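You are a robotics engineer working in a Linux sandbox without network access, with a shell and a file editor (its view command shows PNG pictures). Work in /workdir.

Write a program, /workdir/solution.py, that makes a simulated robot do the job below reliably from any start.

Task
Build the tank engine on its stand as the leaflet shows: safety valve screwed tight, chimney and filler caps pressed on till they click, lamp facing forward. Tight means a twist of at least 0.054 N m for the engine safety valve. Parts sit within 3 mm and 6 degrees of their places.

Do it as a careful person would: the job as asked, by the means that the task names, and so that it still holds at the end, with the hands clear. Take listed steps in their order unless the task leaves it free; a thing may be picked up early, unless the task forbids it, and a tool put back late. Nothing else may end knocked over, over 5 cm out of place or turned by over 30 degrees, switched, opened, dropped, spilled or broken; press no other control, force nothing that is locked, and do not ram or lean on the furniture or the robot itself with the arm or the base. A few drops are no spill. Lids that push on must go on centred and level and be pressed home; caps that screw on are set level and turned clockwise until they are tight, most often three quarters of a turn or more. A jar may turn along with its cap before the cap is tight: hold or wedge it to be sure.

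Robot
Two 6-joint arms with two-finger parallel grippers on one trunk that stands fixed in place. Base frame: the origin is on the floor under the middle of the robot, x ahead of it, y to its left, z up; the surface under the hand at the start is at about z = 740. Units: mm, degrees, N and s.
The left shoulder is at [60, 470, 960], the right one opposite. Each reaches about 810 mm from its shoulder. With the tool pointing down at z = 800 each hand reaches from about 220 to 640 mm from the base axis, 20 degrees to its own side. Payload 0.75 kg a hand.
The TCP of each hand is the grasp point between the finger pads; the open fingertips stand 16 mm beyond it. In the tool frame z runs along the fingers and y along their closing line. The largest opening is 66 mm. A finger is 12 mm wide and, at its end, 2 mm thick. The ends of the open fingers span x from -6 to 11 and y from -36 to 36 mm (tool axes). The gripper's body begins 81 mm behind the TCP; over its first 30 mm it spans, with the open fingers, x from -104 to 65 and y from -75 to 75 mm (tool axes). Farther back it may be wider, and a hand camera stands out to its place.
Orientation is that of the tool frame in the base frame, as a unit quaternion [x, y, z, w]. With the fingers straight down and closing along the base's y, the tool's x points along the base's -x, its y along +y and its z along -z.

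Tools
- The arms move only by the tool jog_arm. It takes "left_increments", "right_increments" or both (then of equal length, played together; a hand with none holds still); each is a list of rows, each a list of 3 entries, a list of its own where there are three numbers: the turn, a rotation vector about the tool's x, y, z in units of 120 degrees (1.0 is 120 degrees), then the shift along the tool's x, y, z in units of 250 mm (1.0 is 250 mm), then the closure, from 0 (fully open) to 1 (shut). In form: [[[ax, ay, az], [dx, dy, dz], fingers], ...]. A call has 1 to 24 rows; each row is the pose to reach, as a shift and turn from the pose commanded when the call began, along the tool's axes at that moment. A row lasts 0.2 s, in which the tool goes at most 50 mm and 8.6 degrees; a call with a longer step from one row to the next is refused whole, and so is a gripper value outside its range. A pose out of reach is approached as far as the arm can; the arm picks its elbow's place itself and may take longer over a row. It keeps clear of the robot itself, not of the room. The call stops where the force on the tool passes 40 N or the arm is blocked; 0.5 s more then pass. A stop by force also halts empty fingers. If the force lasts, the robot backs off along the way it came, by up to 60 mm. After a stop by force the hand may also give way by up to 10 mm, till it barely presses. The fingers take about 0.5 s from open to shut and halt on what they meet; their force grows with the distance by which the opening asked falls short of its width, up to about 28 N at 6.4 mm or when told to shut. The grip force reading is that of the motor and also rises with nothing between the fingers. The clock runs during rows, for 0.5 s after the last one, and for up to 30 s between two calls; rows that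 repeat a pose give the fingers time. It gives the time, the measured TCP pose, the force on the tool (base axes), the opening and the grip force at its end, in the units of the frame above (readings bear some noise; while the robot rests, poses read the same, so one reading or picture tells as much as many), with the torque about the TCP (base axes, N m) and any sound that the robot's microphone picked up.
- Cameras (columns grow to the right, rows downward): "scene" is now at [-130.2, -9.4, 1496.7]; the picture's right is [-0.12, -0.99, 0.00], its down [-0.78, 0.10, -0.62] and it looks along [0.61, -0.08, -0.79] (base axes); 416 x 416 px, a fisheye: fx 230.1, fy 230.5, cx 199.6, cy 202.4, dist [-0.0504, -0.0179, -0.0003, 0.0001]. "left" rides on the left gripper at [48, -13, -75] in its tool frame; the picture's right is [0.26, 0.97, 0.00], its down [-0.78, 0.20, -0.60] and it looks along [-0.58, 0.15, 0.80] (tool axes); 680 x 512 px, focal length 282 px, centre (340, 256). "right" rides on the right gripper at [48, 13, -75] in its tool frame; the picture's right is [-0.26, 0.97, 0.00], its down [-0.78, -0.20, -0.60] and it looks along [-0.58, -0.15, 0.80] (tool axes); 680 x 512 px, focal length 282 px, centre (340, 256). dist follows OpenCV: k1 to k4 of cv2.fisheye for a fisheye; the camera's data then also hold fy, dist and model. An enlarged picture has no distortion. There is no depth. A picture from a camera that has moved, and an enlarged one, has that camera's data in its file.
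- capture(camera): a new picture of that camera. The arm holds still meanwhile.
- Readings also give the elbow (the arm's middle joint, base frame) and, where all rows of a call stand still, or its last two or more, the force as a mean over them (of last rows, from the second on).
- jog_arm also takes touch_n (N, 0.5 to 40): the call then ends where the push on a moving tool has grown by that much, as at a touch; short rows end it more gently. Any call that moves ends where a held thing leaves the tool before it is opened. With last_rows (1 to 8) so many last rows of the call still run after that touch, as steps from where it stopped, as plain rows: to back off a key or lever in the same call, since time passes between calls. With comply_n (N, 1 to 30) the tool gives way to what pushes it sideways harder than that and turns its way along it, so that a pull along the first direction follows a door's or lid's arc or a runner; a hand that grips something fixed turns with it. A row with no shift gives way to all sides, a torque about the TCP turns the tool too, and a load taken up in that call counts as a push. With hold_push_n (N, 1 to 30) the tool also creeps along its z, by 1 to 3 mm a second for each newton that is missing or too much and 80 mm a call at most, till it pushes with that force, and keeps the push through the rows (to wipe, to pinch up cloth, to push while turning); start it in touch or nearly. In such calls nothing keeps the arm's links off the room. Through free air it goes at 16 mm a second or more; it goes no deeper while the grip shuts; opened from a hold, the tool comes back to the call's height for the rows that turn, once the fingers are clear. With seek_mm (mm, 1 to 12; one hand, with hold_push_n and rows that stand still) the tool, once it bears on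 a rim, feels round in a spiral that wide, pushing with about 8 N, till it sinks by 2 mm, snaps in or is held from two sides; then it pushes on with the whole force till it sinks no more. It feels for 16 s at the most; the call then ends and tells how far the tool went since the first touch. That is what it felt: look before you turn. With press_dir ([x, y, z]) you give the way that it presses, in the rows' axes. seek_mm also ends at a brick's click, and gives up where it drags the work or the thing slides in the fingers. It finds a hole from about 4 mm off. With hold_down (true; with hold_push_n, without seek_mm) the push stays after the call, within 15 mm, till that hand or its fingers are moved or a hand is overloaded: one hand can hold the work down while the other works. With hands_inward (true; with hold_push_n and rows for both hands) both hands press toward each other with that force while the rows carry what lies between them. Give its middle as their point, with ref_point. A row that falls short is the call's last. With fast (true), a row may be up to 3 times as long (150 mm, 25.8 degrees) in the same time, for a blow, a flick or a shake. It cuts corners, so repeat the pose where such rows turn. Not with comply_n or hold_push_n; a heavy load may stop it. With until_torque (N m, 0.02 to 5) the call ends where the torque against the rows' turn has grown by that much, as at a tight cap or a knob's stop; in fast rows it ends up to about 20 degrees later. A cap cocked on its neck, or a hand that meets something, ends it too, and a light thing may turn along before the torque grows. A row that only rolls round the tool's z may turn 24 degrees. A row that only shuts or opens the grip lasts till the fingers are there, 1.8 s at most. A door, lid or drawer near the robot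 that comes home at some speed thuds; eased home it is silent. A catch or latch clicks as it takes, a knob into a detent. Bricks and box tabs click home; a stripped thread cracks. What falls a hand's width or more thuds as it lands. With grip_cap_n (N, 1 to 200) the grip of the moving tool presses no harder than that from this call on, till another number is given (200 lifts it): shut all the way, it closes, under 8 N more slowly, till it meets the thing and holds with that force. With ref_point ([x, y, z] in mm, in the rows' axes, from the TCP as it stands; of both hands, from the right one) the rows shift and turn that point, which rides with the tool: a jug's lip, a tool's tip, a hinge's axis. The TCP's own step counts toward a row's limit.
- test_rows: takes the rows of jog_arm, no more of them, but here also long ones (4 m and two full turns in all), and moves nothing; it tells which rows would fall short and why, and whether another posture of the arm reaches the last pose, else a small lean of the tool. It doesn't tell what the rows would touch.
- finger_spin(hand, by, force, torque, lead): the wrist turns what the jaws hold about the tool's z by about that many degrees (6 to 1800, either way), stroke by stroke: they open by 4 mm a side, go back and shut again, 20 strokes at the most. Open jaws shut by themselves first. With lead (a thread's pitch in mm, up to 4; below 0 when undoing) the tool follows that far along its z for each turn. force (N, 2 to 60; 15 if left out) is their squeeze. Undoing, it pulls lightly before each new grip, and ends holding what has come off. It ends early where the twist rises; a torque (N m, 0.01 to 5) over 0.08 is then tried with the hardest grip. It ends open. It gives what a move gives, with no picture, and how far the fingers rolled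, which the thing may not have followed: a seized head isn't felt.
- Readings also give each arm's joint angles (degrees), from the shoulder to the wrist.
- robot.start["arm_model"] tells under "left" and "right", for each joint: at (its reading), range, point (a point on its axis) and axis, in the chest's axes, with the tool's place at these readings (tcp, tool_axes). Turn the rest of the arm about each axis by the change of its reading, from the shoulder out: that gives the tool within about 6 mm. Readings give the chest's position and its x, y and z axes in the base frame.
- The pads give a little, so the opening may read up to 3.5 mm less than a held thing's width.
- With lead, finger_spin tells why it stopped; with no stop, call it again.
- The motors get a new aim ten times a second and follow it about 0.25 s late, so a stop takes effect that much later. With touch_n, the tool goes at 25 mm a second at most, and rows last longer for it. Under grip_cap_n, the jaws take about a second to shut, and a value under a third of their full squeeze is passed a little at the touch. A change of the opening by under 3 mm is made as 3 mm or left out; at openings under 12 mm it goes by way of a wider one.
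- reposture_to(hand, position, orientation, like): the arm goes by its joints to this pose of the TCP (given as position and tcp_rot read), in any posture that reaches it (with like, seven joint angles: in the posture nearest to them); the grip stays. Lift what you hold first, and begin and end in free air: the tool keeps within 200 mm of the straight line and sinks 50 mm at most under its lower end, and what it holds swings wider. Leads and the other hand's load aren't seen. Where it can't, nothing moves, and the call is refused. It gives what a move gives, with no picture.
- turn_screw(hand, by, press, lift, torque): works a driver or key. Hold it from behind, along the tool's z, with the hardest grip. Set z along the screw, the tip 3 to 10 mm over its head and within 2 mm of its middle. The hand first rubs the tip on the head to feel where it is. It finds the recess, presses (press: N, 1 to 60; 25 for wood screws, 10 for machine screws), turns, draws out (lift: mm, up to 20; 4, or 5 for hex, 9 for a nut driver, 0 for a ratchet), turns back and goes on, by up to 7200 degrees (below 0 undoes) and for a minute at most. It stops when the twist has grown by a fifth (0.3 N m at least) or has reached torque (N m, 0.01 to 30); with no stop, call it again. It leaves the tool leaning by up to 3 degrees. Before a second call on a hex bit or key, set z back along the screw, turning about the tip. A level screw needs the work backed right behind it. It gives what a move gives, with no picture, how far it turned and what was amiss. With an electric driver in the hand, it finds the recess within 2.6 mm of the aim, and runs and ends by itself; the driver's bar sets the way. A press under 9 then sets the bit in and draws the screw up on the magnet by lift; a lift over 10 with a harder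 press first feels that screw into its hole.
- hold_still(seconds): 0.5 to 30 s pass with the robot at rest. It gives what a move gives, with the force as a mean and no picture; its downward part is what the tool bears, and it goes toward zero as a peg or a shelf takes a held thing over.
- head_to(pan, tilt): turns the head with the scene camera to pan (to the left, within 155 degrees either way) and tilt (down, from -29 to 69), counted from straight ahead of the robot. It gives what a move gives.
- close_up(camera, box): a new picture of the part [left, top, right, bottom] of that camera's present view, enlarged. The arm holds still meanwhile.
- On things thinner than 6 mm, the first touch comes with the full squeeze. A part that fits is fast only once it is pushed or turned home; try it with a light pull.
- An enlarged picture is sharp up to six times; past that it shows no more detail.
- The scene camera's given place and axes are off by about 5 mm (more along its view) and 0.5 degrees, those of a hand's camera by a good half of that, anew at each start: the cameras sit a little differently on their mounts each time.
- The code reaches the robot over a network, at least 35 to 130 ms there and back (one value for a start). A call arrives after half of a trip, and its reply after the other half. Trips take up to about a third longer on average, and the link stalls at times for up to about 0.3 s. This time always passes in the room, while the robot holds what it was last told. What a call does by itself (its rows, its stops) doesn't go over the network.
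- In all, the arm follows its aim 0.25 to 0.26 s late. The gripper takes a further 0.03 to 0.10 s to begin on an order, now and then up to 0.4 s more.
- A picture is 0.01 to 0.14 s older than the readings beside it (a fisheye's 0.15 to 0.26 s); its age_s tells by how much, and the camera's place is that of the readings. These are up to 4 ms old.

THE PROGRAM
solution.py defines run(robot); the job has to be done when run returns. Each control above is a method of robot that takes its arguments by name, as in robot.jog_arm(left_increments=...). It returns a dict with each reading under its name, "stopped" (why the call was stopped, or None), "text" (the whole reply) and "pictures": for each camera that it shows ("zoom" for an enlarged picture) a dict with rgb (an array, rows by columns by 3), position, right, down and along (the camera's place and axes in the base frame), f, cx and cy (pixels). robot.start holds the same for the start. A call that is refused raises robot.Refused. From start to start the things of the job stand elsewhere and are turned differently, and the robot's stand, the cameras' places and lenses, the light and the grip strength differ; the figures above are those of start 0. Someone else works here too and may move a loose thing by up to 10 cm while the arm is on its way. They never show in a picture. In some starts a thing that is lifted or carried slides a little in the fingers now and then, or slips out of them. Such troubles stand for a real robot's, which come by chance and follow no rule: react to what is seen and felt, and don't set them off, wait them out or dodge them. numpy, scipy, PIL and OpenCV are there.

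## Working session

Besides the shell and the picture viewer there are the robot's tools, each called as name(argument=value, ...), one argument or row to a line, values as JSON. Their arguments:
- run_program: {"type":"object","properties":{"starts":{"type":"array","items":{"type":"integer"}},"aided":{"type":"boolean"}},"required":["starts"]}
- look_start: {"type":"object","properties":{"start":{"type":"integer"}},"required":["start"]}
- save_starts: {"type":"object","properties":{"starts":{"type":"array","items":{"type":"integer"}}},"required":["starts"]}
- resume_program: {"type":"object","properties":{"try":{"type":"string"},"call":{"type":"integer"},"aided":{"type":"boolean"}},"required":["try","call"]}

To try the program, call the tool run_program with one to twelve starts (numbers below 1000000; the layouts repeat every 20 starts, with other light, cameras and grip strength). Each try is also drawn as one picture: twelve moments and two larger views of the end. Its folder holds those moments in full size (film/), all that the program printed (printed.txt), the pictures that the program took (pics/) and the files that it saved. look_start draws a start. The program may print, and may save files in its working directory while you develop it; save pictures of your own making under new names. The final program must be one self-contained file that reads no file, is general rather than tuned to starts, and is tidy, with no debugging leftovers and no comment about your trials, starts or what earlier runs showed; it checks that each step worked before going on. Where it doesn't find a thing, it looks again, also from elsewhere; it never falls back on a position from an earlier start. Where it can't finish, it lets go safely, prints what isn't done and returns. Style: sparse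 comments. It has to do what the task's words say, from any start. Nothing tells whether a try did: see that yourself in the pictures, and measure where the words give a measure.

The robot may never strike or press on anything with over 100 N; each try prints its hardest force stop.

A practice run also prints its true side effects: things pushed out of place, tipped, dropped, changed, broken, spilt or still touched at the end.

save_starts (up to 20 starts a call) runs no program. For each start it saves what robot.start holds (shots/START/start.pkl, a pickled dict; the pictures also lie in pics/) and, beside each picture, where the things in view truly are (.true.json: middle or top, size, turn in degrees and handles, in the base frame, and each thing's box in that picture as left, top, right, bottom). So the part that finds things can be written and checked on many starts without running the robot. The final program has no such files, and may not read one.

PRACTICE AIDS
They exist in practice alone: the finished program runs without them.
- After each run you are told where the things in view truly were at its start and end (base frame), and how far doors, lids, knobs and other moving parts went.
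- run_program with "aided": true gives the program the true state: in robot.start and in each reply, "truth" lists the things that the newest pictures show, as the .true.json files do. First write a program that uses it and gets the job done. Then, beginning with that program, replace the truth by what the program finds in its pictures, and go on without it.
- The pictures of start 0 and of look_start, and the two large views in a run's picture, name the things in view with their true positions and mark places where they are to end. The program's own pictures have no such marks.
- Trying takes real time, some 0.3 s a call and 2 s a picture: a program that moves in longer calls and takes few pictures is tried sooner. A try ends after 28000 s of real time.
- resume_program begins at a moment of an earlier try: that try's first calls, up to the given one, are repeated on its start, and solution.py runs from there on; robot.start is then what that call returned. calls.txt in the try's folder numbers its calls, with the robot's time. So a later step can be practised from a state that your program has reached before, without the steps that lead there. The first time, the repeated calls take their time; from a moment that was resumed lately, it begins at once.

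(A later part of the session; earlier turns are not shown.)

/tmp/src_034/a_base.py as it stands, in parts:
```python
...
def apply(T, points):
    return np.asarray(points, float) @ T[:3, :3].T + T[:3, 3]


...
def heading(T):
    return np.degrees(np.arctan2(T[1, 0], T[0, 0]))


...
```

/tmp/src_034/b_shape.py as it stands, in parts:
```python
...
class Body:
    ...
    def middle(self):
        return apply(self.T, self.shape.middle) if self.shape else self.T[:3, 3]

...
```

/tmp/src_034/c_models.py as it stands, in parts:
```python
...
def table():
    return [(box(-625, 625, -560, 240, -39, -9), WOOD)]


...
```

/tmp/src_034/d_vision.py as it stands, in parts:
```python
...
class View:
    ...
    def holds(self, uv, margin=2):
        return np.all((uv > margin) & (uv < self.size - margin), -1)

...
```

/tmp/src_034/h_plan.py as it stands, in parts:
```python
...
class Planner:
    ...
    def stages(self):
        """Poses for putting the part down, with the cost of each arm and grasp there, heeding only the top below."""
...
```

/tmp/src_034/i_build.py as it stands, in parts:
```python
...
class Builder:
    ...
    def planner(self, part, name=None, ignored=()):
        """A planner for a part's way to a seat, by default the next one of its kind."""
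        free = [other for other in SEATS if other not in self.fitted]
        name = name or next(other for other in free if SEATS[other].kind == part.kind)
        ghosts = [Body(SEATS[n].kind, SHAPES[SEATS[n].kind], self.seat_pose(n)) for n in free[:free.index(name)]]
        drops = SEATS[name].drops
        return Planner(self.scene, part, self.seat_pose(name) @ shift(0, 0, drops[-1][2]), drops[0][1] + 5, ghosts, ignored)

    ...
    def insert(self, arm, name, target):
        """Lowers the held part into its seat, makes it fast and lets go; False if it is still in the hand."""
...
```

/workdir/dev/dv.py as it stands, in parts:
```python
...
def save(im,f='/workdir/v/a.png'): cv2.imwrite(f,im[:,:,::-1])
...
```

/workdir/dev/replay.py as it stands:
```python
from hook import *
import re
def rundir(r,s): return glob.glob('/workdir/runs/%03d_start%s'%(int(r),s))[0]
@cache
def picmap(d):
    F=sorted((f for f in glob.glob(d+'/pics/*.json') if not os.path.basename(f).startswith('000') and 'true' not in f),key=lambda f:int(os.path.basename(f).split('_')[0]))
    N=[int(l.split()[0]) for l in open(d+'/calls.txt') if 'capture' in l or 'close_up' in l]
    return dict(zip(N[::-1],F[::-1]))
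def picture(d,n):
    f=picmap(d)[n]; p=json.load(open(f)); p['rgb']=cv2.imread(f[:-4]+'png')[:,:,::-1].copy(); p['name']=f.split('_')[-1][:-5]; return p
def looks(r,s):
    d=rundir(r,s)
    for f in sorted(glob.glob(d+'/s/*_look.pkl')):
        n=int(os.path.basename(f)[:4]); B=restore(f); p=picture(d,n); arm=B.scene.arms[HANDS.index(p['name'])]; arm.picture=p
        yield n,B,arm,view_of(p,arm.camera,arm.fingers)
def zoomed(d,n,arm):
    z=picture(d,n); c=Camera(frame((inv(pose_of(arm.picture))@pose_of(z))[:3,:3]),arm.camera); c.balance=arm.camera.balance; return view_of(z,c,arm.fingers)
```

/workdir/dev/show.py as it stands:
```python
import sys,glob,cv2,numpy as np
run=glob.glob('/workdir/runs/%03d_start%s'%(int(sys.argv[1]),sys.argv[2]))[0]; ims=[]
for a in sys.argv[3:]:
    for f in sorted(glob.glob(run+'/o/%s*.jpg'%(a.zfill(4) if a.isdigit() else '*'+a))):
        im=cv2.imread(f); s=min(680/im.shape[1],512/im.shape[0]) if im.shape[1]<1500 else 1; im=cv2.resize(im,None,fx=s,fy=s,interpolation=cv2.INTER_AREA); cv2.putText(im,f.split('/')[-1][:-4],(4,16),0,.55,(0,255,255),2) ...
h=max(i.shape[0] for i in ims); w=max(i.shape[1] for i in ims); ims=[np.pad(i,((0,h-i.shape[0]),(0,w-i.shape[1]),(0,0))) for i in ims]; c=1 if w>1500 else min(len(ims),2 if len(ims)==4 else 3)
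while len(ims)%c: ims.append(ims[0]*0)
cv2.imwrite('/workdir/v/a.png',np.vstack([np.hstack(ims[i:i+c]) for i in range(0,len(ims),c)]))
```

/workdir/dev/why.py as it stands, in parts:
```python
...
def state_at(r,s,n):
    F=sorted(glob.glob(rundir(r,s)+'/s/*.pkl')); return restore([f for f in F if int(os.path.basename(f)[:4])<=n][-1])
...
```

```bash
cd /workdir && grep -v "follow\|  look" runs/034_start41/trace.txt | awk '$1>=100 && $1<=185' | cut -c1-175 | head -70; cat dev/why.py
```

```text
100 173s   load boiler True m 0.84 sh 1.00 [0.1, 0.0, -0.2, -0.1, 0.0, 0.0] w 41.00 truth-me [-1.1, -4.8, 0.8] t1 y-94.0
100 173s  plan boiler left cost 16.60 stage [472. 109. 748.] tilts 23 23 w 41.00 3.7s
102 180s   load boiler True m 0.81 sh 1.00 [-0.0, 0.0, 0.0, 0.0, -0.1, -0.0] w 41.00 truth-me [-1.7, -4.6, 0.5] t1 y-150.0
105 184s     creep [2.9, 2.2, 0.8] [0.3, -0.6, 0.2] F 4
106 185s     grip 55.00 w 54.90 f 0.10 [-0.6, -2.1, 0.4]
107 187s  plan valve left cost 23.82 stage [304.  89. 747.] tilts 32 3 w 30.60 4.2s
110 198s   exam valve True m 0.76 sh 1.00 [0.3, -0.4, -0.2, 0.3, -0.1, 0.2] up -0.00 riv [] truth-me [-2.2, -6.2, 0.7] t90 y3.0
112 202s    settle [[0.1, 0.4, -0.8]] calls 2
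114 204s     creep [0.8, -0.8, -0.5] [-0.3, -0.3, -0.0] F 10
115 205s     grip 0.00 w 29.80 f 27.20 [0.2, -0.1, -0.1]
118 207s   load valve False m 0.70 sh 1.00 [-0.2, 0.8, 1.0, -3.6, -6.4, -7.7] w 29.80 truth-me [-2.0, -6.4, 1.5] t91 y4.0
118 207s  plan valve left cost 11.15 stage [304.  89. 747.] tilts 32 3 w 29.80 2.5s
121 214s   load valve True m 0.65 sh 1.00 [0.3, 0.1, -0.5, -2.6, 0.0, -1.7] w 29.80 truth-me [-1.8, -5.7, 0.6] t93 y85.0
123 217s     creep [0.3, 0.7, 0.2] [0.1, -0.1, -0.0] F 5
124 218s     grip 33.80 w 33.70 f 0.10 [-0.3, 0.0, -0.2]
125 221s  plan wheelset left cost 1.89 final tilts 4 40 w 7.00 0.1s
125 221s  plan wheelset left cost 1.92 final tilts 10 40 w 7.00 0.1s
128 226s   exam wheelset True m 0.82 sh 0.84 [0.9, -0.3, -0.1, -0.1, -0.4, 0.1] up 0.87 riv [] truth-me [-1.0, -5.4, 0.3] t13 y177.0
132 232s    settle [[0.6, 0.5, -1.2]] calls 4
133 233s     creep [-0.3, -0.1, 0.9] [-0.1, -0.0, -0.0] F 4
134 235s     grip 0.00 w 6.10 f 26.80 [-0.1, 0.8, 0.0]
137 236s   load wheelset True m 0.74 sh 0.60 [-0.8, -0.0, -0.3, -1.0, 0.5, 0.1] w 6.10 truth-me [-1.1, -5.1, 0.2] t12 y177.0
137 236s  plan wheelset left cost 1.48 final tilts 5 39 w 6.10 0.1s
140 241s   load wheelset True m 0.76 sh 0.60 [-0.1, 0.0, 0.0, 0.2, 0.1, -0.2] w 6.00 truth-me [-1.7, -5.0, -0.2] t40 y90.0
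146 250s    settle [[0.6, -0.3, -0.9], [0.5, -0.2, -0.7]] calls 6
150 254s     creep [0.1, 0.7, -0.1] [0.0, -0.1, 0.2] F 15
151 256s     grip 22.10 w 22.10 f 0.00 [-0.9, -0.3, -3.2]
154 258s SEATED front wheelset m 0.81 [-0.3, 0.1, 0.2] [-0.1, 0.3, 0.1] hd -90 views 1 truth-me [-1.9, -4.6, 0.7] t38 y90.0 cpu 75 wall 496
154 258s FITTED front wheelset
154 258s  plan wheelset none 0.3s
154 258s >>> rear wheelset: there is no way to bring the rear wheelset to its place
157 262s   exam wheelset False m 0.08 sh 0.99 [0.0, 0.0, 0.0, 0.0, 0.0, 0.0] up 0.93 riv [0] truth-me [160.4, 123.0, -3.5] t156 y39.0
157 262s found [] missing ['wheelset']
161 272s found [] missing ['wheelset']
163 275s found [] missing ['wheelset']
165 277s found [] missing ['wheelset']
168 285s found [] missing ['wheelset']
170 289s found ['wheelset'] missing []
171 289s   exam wheelset True m 0.64 sh 0.36 [1.8, 0.8, -1.5, -2.4, -5.3, -3.0] up -0.96 riv [] truth-me [-155.8, -120.0, 2.1] t156 y39.0
171 289s  plan wheelset none 0.2s
171 289s >>> rear wheelset: there is no way to bring the rear wheelset to its place
171 289s  plan wheelset none 0.2s
171 289s >>> rear wheelset: there is no way to bring the rear wheelset to its place
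171 289s  plan wheelset none 0.2s
171 289s >>> rear wheelset: there is no way to bring the rear wheelset to its place
171 289s  plan wheelset none 0.2s
171 289s >>> rear wheelset: there is no way to bring the rear wheelset to its place
171 289s  plan wheelset none 0.2s
171 289s >>> rear wheelset: there is no way to bring the rear wheelset to its place
171 289s  plan wheelset none 0.2s
171 289s >>> rear wheelset: there is no way to bring the rear wheelset to its place
171 289s  plan chassis right cost 5.36 final tilts 40 40 w 30.00 0.0s
174 299s   exam chassis True m 0.74 sh 0.56 [13.7, 42.9, -0.3, 0.5, -0.2, 24.9] up 1.00 riv [] truth-me [-2.0, -5.1, 1.3] t0 y-69.0
174 299s  plan chassis right cost 5.37 final tilts 41 40 w 30.00 0.0s
176 301s   exam chassis True m 0.81 sh 0.74 [-0.5, 0.2, 0.5, -0.3, -0.6, -0.5] up 1.00 riv [] truth-me [-1.5, -5.3, 0.8] t0 y-69.0
180 308s    settle [[-0.1, 0.8, 0.5]] calls 4
181 308s     creep [0.1, -0.5, -0.8] [-0.2, 0.4, -0.0] F 8
182 310s     grip 0.00 w 29.80 f 26.80 [0.3, 0.3, -0.0]
184 311s   load chassis True m 0.78 sh 0.50 [-0.0, -0.1, -0.4, 0.1, -0.1, -0.0] w 29.80 truth-me [-2.3, -4.9, 0.2] t0 y-69.0
184 311s  plan chassis right cost 4.50 final tilts 40 40 w 29.80 0.0s
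import sys; sys.path.insert(0,'/workdir/dev')
from replay import *
def state_at(r,s,n):
    F=sorted(glob.glob(rundir(r,s)+'/s/*.pkl')); return restore([f for f in F if int(os.path.basename(f)[:4])<=n][-1])
def why(B,kind,name=None):
    S=B.scene
    for part in [p for p in S.loose if p.kind==kind]:
        P=B.planner(part,name); print(kind,'at',part.middle.round(),'z axis',part.T[:3,2].round(2),'x axis',part.T[:3,0].round(2),'bench',S.bench.T[:3,3].round(),'near',[(o.kind,round(norm(o.middle-part.middle))) for o in S.loose if o is not part and norm(o.middle-part.middle)<130])
        for tag,obs in (('all',P.obstacles),('no loose',[b for b in P.obstacles if b not in S.loose]),('floors',S.floors)):
            c,poses,sp=P.picks(obs); k,g=np.unravel_index(c.argmin(),c.shape); T=poses[k,g]@P.grasps.tool[g]
            print(' picks',tag,np.isfinite(c).sum(1),'min %.1f'%c.min(),'z',T[:3,2].round(2),'q',S.arms[k].joints(T).round(),'w',P.grasps.width[g])
        c,_=P.drops(P.seat,P.obstacles+P.ghosts); print(' drops',np.isfinite(c).sum(1),c.min(1).round(1)); leg=P.first_leg(); print(' leg',leg and (leg.cost,leg.final,leg.target[:3,3].round(),leg.target[:3,2].round(1)))
if __name__=='__main__':
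    for a in sys.argv[1:]:
        r,s,n,kind=a.split(':'); print('==',a); why(state_at(r,s,int(n)),kind)
```

```bash
cd /workdir && grep "wheelset" runs/034_start41/trace.txt | head -5 | cut -c1-170; python3 dev/why.py 34:41:154:wheelset 34:41:171:wheelset 34:44:945:chimney 34:45:829:chimney; python3 dev/show.py 034 41 128 157 171; sed -n 16,50p src/c_models.py
```

```text
16 9s found ['chassis', 'cab', 'boiler', 'tank', 'tank', 'roof', 'smokebox', 'bunker', 'gas tank', 'wheelset', 'wheelset', 'chimney', 'steam dome', 'toolbox', 'sand dome'
34 49s   exam wheelset True m 0.76 sh 1.00 [0.7, 0.7, 0.2, -0.9, -0.5, -0.3] up 0.87 riv [] truth-me [-1.1, -5.7, 0.1] t13 y177.0
39 52s   exam wheelset True m 0.72 sh 1.00 [0.5, 0.3, 0.5, -0.5, -0.2, -0.3] up 0.93 riv [] truth-me [-1.6, -5.0, 0.5] t13 y-139.0
125 221s  plan wheelset left cost 1.89 final tilts 4 40 w 7.00 0.1s
125 221s  plan wheelset left cost 1.92 final tilts 10 40 w 7.00 0.1s
== 34:41:154:wheelset
wheelset at [329. 322. 764.] z axis [0.09 0.35 0.93] x axis [ 0.76  0.57 -0.29] bench [532. -75. 748.] near []
 picks all [14  0] min 0.3 z [-0.16 -0.08 -0.98] q [-27.  21. 124.  -7.  42.  36.] w 7
 picks no loose [14  0] min 0.3 z [-0.16 -0.08 -0.98] q [-27.  21. 124.  -7.  42.  36.] w 7
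 picks floors [14  0] min 0.3 z [-0.16 -0.08 -0.98] q [-27.  21. 124.  -7.  42.  36.] w 7
 drops [ 0 14] [inf 0.2]
 leg None
== 34:41:171:wheelset
== 34:44:945:chimney
== 34:45:829:chimney
def bench():
    pieces = [(box(-380.0, 380.0, -110.0, 200.0, -9.0, 0), BOARD), (box(-140.0, 140.0, -42.0, 42.0, 0, 8.0), SLATE),
              (lathe([(10.0, 0), (10.0, 8.8)], (90.0, -80.0, 0)), WOOD)]
    for s in SIDES:
        pieces += [(box(-112.0, 112.0, s * 23.0, s * 28.7, 8.0, 16.0), STEEL),
                   (box(s * 112.0, s * 124.0, -15.0, 15.0, 8.0, 33.8) + [2, 0, 0], WOOD)]
        for x, way in ((45.0, 1), (45.0, -1), (-45.0, 1), (-45.0, -1)):
            wedge = [(x + way * 6.8, 16.0), (x + way * 21.0, 16.0), (x + way * 21.0, 24.0), (x + way * 17.8, 24.0)]
            pieces.append((prism(wedge, s * 22.8, s * 28.9), YELLOW))
    for x in (230.0, 315.0):
        for y in (119.0, 171.0):
            pieces.append((box(x - 21.0, x + 21.0, y - 3.0, y + 3.0, 0, 3.0), WOOD))
            for s in SIDES:
                wedge = [(x + s * 6.8, 3.0), (x + s * 21.0, 3.0), (x + s * 21.0, 11.1), (x + s * 17.8, 11.1)]
                pieces.append((prism(wedge, y - 3.0, y + 3.0), WOOD))
    return pieces


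def table():
    return [(box(-625, 625, -560, 240, -39, -9), WOOD)]


def leaflet():
    return [(prism([(0, 0), (150, 274), (210, 0)], -210.5, 210.5), PAPER)]


def wheelset():
    pieces = [(lathe([(3.5, -20.0), (3.5, 20.0)], axis="y", sides=12), STEEL)]
    for s in SIDES:
        pieces += [(lathe([(21.0, s * 20.0), (21.0, s * 21.3)], axis="y", sides=36), STEEL),
                   (lathe([(19.0, s * 21.3), (19.0, s * 28.4)], axis="y", sides=36), STEEL),
                   (lathe([(15.9, s * 28.4), (15.9, s * 28.4 + s / 5)], axis="y"), SPOKES)]
    return pieces
```

View /workdir/v/a.png

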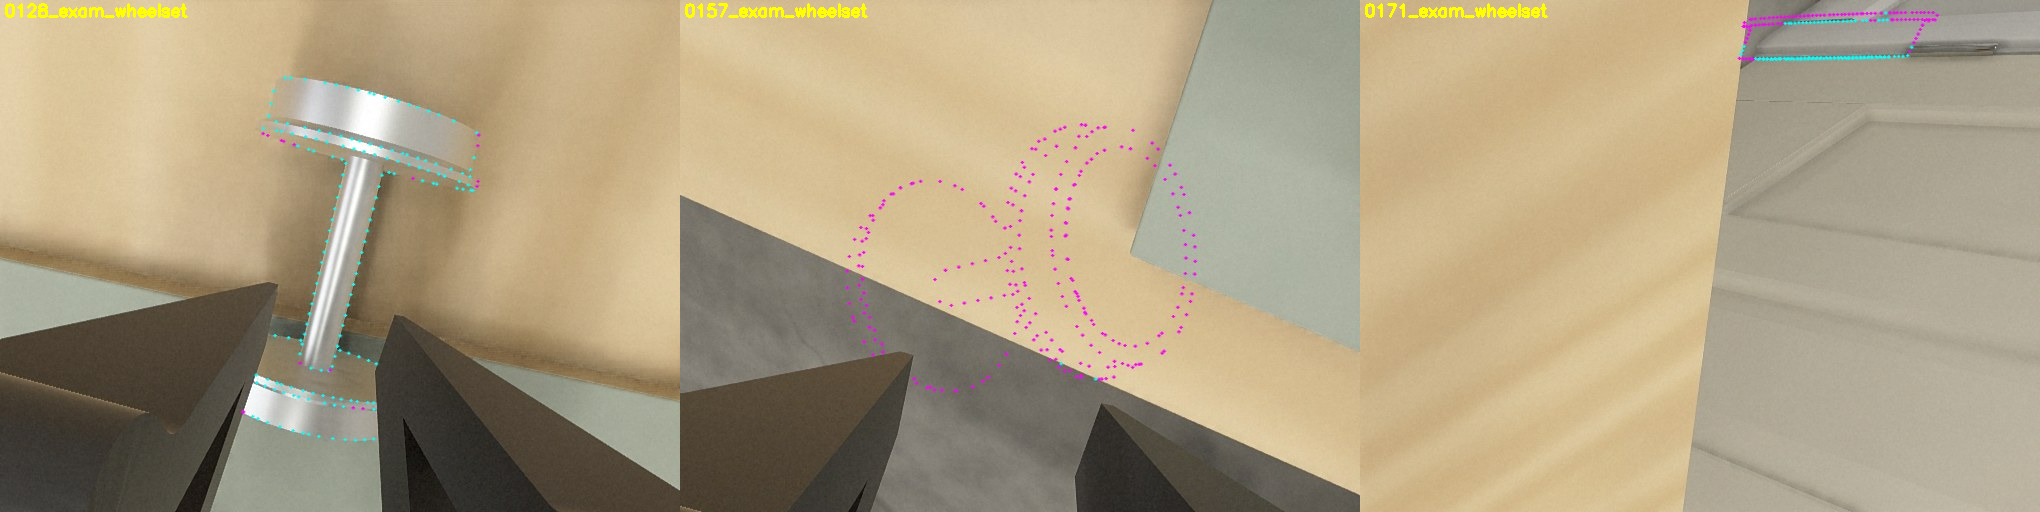

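```bash
cd /workdir && cat > /tmp/d1.py <<'E'
import sys; sys.path.insert(0,'/workdir/dev')
from why import *
B=state_at(34,41,154); S=B.scene
for p in S.loose: print(p.kind,p.middle.round())
part=[p for p in S.loose if p.kind=='wheelset'][0]; P=B.planner(part,'rear wheelset')
st=list(P.stages()); print(len(st))
both=[(pose[:3,3].round(),round(heading(pose)),c.min(1).round(1)) for pose,c in st if np.isfinite(c.min(1)).all()]
print(len(both)); 
for b in both[:10]: print(b)
for pose,c in st:
    if np.isfinite(c.min(1)).all(): print(pose[:3,3].round(),round(heading(pose)),P.holds(pose,PICK_SPARE,15,P.obstacles+P.ghosts)[0].min(1).round(1))
print(sorted({tuple(pose[:2,3].round(-1)) for pose,c in st}))
E
python3 /tmp/d1.py; grep -v "follow\|  look" runs/034_start44/trace.txt | grep -A3 "chimney" | cut -c1-175 | tail -32; grep -v "follow\|  look" runs/034_start45/trace.txt | grep "chimney" | cut -c1-175 | uniq | head -22
```

```text
chassis [402. -73. 769.]
cab [ 777. -389.  781.]
boiler [475. 111. 782.]
tank [462. 199. 765.]
tank [389. 163. 766.]
roof [ 391. -461.  760.]
smokebox [679. 200. 775.]
bunker [ 375. -273.  768.]
gas tank [ 565. -376.  774.]
wheelset [329. 322. 764.]
chimney [ 628. -328.  759.]
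steam dome [ 515. -325.  762.]
toolbox [ 378. -357.  758.]
sand dome [ 480. -412.  759.]
valve [304.  81. 747.]
lamp [ 591. -242.  761.]
cap [304.   0. 746.]
cap [ 609. -293.  754.]
122
0
[(np.float64(420.0), np.float64(340.0)), (np.float64(420.0), np.float64(350.0)), (np.float64(420.0), np.float64(360.0)), (np.float64(440.0), np.float64(-330.0)), (np.float64(440.0), np.float64(-320.0)), (np.float64(440.0), np.float64(-310.0)), (np.float64(440.0), np.float64(-300.0)), (np.float64(440.0), np.float64(-260.0)), (np.float64(440.0), np.float64(-250.0)), (np.float64(450.0), np.float64(-260.0)), (np.float64(530.0), np.float64(-260.0)), (np.float64(540.0), np.float64(-280.0)), (np.float64(540.0), np.float64(-270.0)), (np.float64(540.0), np.float64(-260.0)), (np.float64(550.0), np.float64(-270.0)), (np.float64(550.0), np.float64(240.0)), (np.float64(560.0), np.float64(220.0)), (np.float64(560.0), np.float64(230.0)), (np.float64(560.0), np.float64(250.0)), (np.float64(560.0), np.float64(260.0)), (np.float64(590.0), np.float64(110.0)), (np.float64(590.0), np.float64(170.0)), (np.float64(600.0), np.float64(130.0)), (np.float64(600.0), np.float64(140.0))]
49 73s   exam cap True m 0.74 sh 1.00 [-2.9, -0.0, 1.2, -164.4, 72.1, -2.4] up -1.00 riv [] 
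50 73s   exam cap True m 0.65 sh 1.00 [1.1, 0.9, -0.7, -114.2, 14.9, -120.1] up -0.28 riv [5, 9, 10] 
50 73s found ['lamp'] missing []
--
925 1601s  plan chimney right cost 9.90 final tilts 35 65 w 15.50 0.8s
929 1611s   exam chimney True m 0.79 sh 1.00 [0.7, 0.5, -0.9, 0.3, -0.3, 0.2] up 0.05 riv [] truth-me [-1.9, 1.3, -0.0] t87 y-59.0
933 1617s    settle [[-0.3, -0.2, -0.3]] calls 4
935 1619s     creep [1.5, 0.5, -0.0] [0.3, -0.4, -0.3] F 10
936 1620s     grip 0.00 w 16.60 f 28.50 [0.7, 0.5, -0.1]
939 1622s   load chimney True m 0.74 sh 0.95 [0.3, 0.1, -0.1, 1.2, 0.9, -0.4] w 16.60 truth-me [-1.9, 1.2, 0.4] t87 y-59.0
939 1622s  plan chimney right cost 2.38 final tilts 36 64 w 16.60 0.3s
940 1624s    ! jog_arm ['stopped in row 4 (right hand): the held thing left the tool; the commanded pose is now the measured one']
940 1624s >>> chimney: the right arm stopped: stopped in row 4 (right hand): the held thing left the tool; the commanded pose is now the measured one
944 1630s found ['chimney'] missing []
945 1630s   exam chimney True m 0.79 sh 1.00 [0.1, 0.0, 0.6, -1.9, 0.2, -0.6] up 0.06 riv [] truth-me [-1.9, 0.7, -0.9] t87 y-180.0
945 1630s  plan chimney none 0.9s
945 1630s >>> chimney: there is no way to bring the chimney to its place
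949 1640s   exam chimney True m 0.78 sh 1.00 [-0.5, 1.3, -0.2, 0.4, -0.3, 0.0] up 0.05 riv [] truth-me [-1.4, -0.6, -0.8] t87 y-180.0
949 1640s  plan chimney none 0.9s
949 1640s >>> chimney: there is no way to bring the chimney to its place
953 1650s   exam chimney True m 0.78 sh 1.00 [-0.1, -2.0, 0.6, -0.7, -0.1, -0.3] up 0.06 riv [] truth-me [-1.3, 1.3, -1.4] t87 y-180.0
953 1650s  plan chimney none 0.9s
953 1650s >>> chimney: there is no way to bring the chimney to its place
957 1661s   exam chimney True m 0.80 sh 1.00 [0.8, 0.4, -1.3, 2.9, -0.4, 1.2] up 0.01 riv [] truth-me [-2.1, 1.0, -0.2] t87 y-180.0
957 1661s  plan chimney none 0.9s
957 1661s >>> chimney: there is no way to bring the chimney to its place
961 1673s   exam chimney True m 0.79 sh 1.00 [-0.6, 0.4, 0.4, -2.2, -0.3, -1.1] up 0.05 riv [] truth-me [-1.5, 0.6, -0.5] t87 y-180.0
961 1673s  plan chimney none 1.0s
961 1673s >>> chimney: there is no way to bring the chimney to its place
965 1684s   exam chimney True m 0.80 sh 1.00 [-0.1, 2.0, 0.7, 0.0, -0.1, 0.1] up 0.05 riv [] truth-me [-1.4, -1.5, -1.2] t87 y-180.0
965 1684s  plan chimney none 1.0s
965 1684s >>> chimney: there is no way to bring the chimney to its place
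16 9s found ['chassis', 'cab', 'boiler', 'tank', 'tank', 'roof', 'smokebox', 'bunker', 'gas tank', 'wheelset', 'wheelset', 'chimney', 'steam dome', 'toolbox', 'sand dome', 'va
60 72s   exam chimney True m 0.81 sh 1.00 [1.1, 0.8, -0.5, 0.1, 1.0, -0.6] up -0.19 riv [] truth-me [-3.8, -7.0, -2.8] t99 y-42.0
820 1387s  plan chimney right cost 11.43 stage [317. -24. 761.] tilts 41 9 w 15.50 4.7s
826 1403s   exam chimney False m 0.01 sh 0.49 [0.0, 0.0, 0.0, 0.0, 0.0, 0.0] up -0.19 riv [] truth-me [-13.8, 55.0, -6.8] t87 y178.0
826 1403s >>> chimney: the chimney isn't where it was
828 1406s found ['chimney'] missing []
829 1406s   exam chimney True m 0.66 sh 1.00 [1.8, 2.1, -2.0, 0.8, 0.3, 0.7] up 0.01 riv [] truth-me [-0.2, -0.2, -7.9] t87 y178.0
829 1406s  plan chimney none 1.1s
829 1406s >>> chimney: there is no way to bring the chimney to its place
834 1418s   exam chimney True m 0.71 sh 1.00 [2.1, 10.0, -1.2, 4.9, -0.7, 2.1] up 0.09 riv [] truth-me [-2.3, -10.2, -6.7] t87 y178.0
834 1418s  plan chimney none 1.3s
834 1418s >>> chimney: there is no way to bring the chimney to its place
839 1431s   exam chimney True m 0.70 sh 1.00 [1.3, -7.2, -2.0, -4.0, 0.3, -1.0] up 0.02 riv [] truth-me [-3.5, -3.0, -4.6] t87 y178.0
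839 1431s  plan chimney none 1.0s
839 1431s >>> chimney: there is no way to bring the chimney to its place
843 1443s   exam chimney True m 0.76 sh 1.00 [-0.7, 5.6, -0.3, 2.9, -0.4, 1.1] up 0.08 riv [] truth-me [-2.9, -8.6, -4.3] t87 y178.0
843 1443s  plan chimney none 1.1s
843 1443s >>> chimney: there is no way to bring the chimney to its place
848 1453s   exam chimney True m 0.65 sh 1.00 [-2.3, -7.9, 3.3, -4.1, 0.6, -2.1] up 0.00 riv [] truth-me [-0.5, -0.7, -7.6] t87 y178.0
848 1453s  plan chimney none 1.2s
848 1453s >>> chimney: there is no way to bring the chimney to its place
853 1465s   exam chimney True m 0.72 sh 1.00 [1.0, 9.6, -0.6, 5.7, -0.2, 2.7] up 0.10 riv [] truth-me [-1.5, -10.3, -7.0] t87 y178.0
```

```bash
cd /workdir && cat > /tmp/map.py <<'E'
import sys; sys.path.insert(0,'/workdir/dev')
from why import *
def topmap(B,marks=(),sc=1.1):
    S=B.scene; im=np.full((640,1300,3),255,np.uint8)
    px=lambda P:np.int32(np.c_[650-P[:,1]*sc,(800-P[:,0])*sc])
    for b in [S.floors[1],S.floors[2],S.leaflet]+S.built+S.loose:
        C=apply(b.T,b.shape.corners)
        for piece in np.split(C,b.shape.first_corner[1:]):
            cv2.polylines(im,[cv2.convexHull(px(piece))],True,(0,0,200) if b in S.loose else (90,90,90),1)
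        if b in S.loose: cv2.putText(im,b.kind,tuple(px(b.middle[None])[0].tolist()),0,.4,(200,0,0),1)
    cv2.polylines(im,[cv2.convexHull(px(apply(S.table.T,S.table.shape.corners)))],True,(0,150,0),1)
    for h in HANDS:
        for r in(500,600): cv2.circle(im,tuple(px(SHOULDER[h][None])[0].tolist()),int(r*sc),(200,200,200),1)
    for m in marks: cv2.circle(im,tuple(px(np.array(m)[None])[0].tolist()),3,(255,0,255),-1)
    return im
if __name__=='__main__':
    save(np.vstack([topmap(state_at(*a.split(':')[:2],int(a.split(':')[2]))) for a in sys.argv[1:]]))
E
python3 /tmp/map.py 34:41:154 34:45:834; python3 dev/why.py 34:44:949:chimney 34:45:834:chimney; python3 dev/show.py 034 45 834 843 >/dev/null; cp v/a.png v/b.png; python3 /tmp/map.py 34:41:154 34:45:834
```

```text
== 34:44:949:chimney
chimney at [623. -64. 751.] z axis [-0.09 -0.99  0.06] x axis [ 0.94 -0.07  0.33] bench [ 482. -131.  748.] near []
 picks all [0 0] min inf z [-0.09 -0.99  0.06] q [ -28.   97.   11. -103.   67. -141.] w 15.5
 picks no loose [0 0] min inf z [-0.09 -0.99  0.06] q [ -28.   97.   11. -103.   67. -141.] w 15.5
 picks floors [  0 103] min 3.2 z [ 0.32  0.5  -0.8 ] q [ 30.  65.  46.  27.  38. 103.] w 15.5
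 drops [141 188] [0.6 0.2]
 leg None
== 34:45:834:chimney
chimney at [600.  12. 758.] z axis [0.06 1.   0.01] x axis [-0.7   0.05 -0.71] bench [484.  76. 750.] near []
 picks all [0 0] min inf z [0.06 1.   0.01] q [-53.  92.  12.  78. 137. -67.] w 15.5
 picks no loose [0 0] min inf z [0.06 1.   0.01] q [-53.  92.  12.  78. 137. -67.] w 15.5
 picks floors [51 34] min 11.3 z [ 0.66 -0.18 -0.73] q [-48.  68.  42.  38.  38. 124.] w 48.0
 drops [196  84] [0.2 2.1]
 leg None
```

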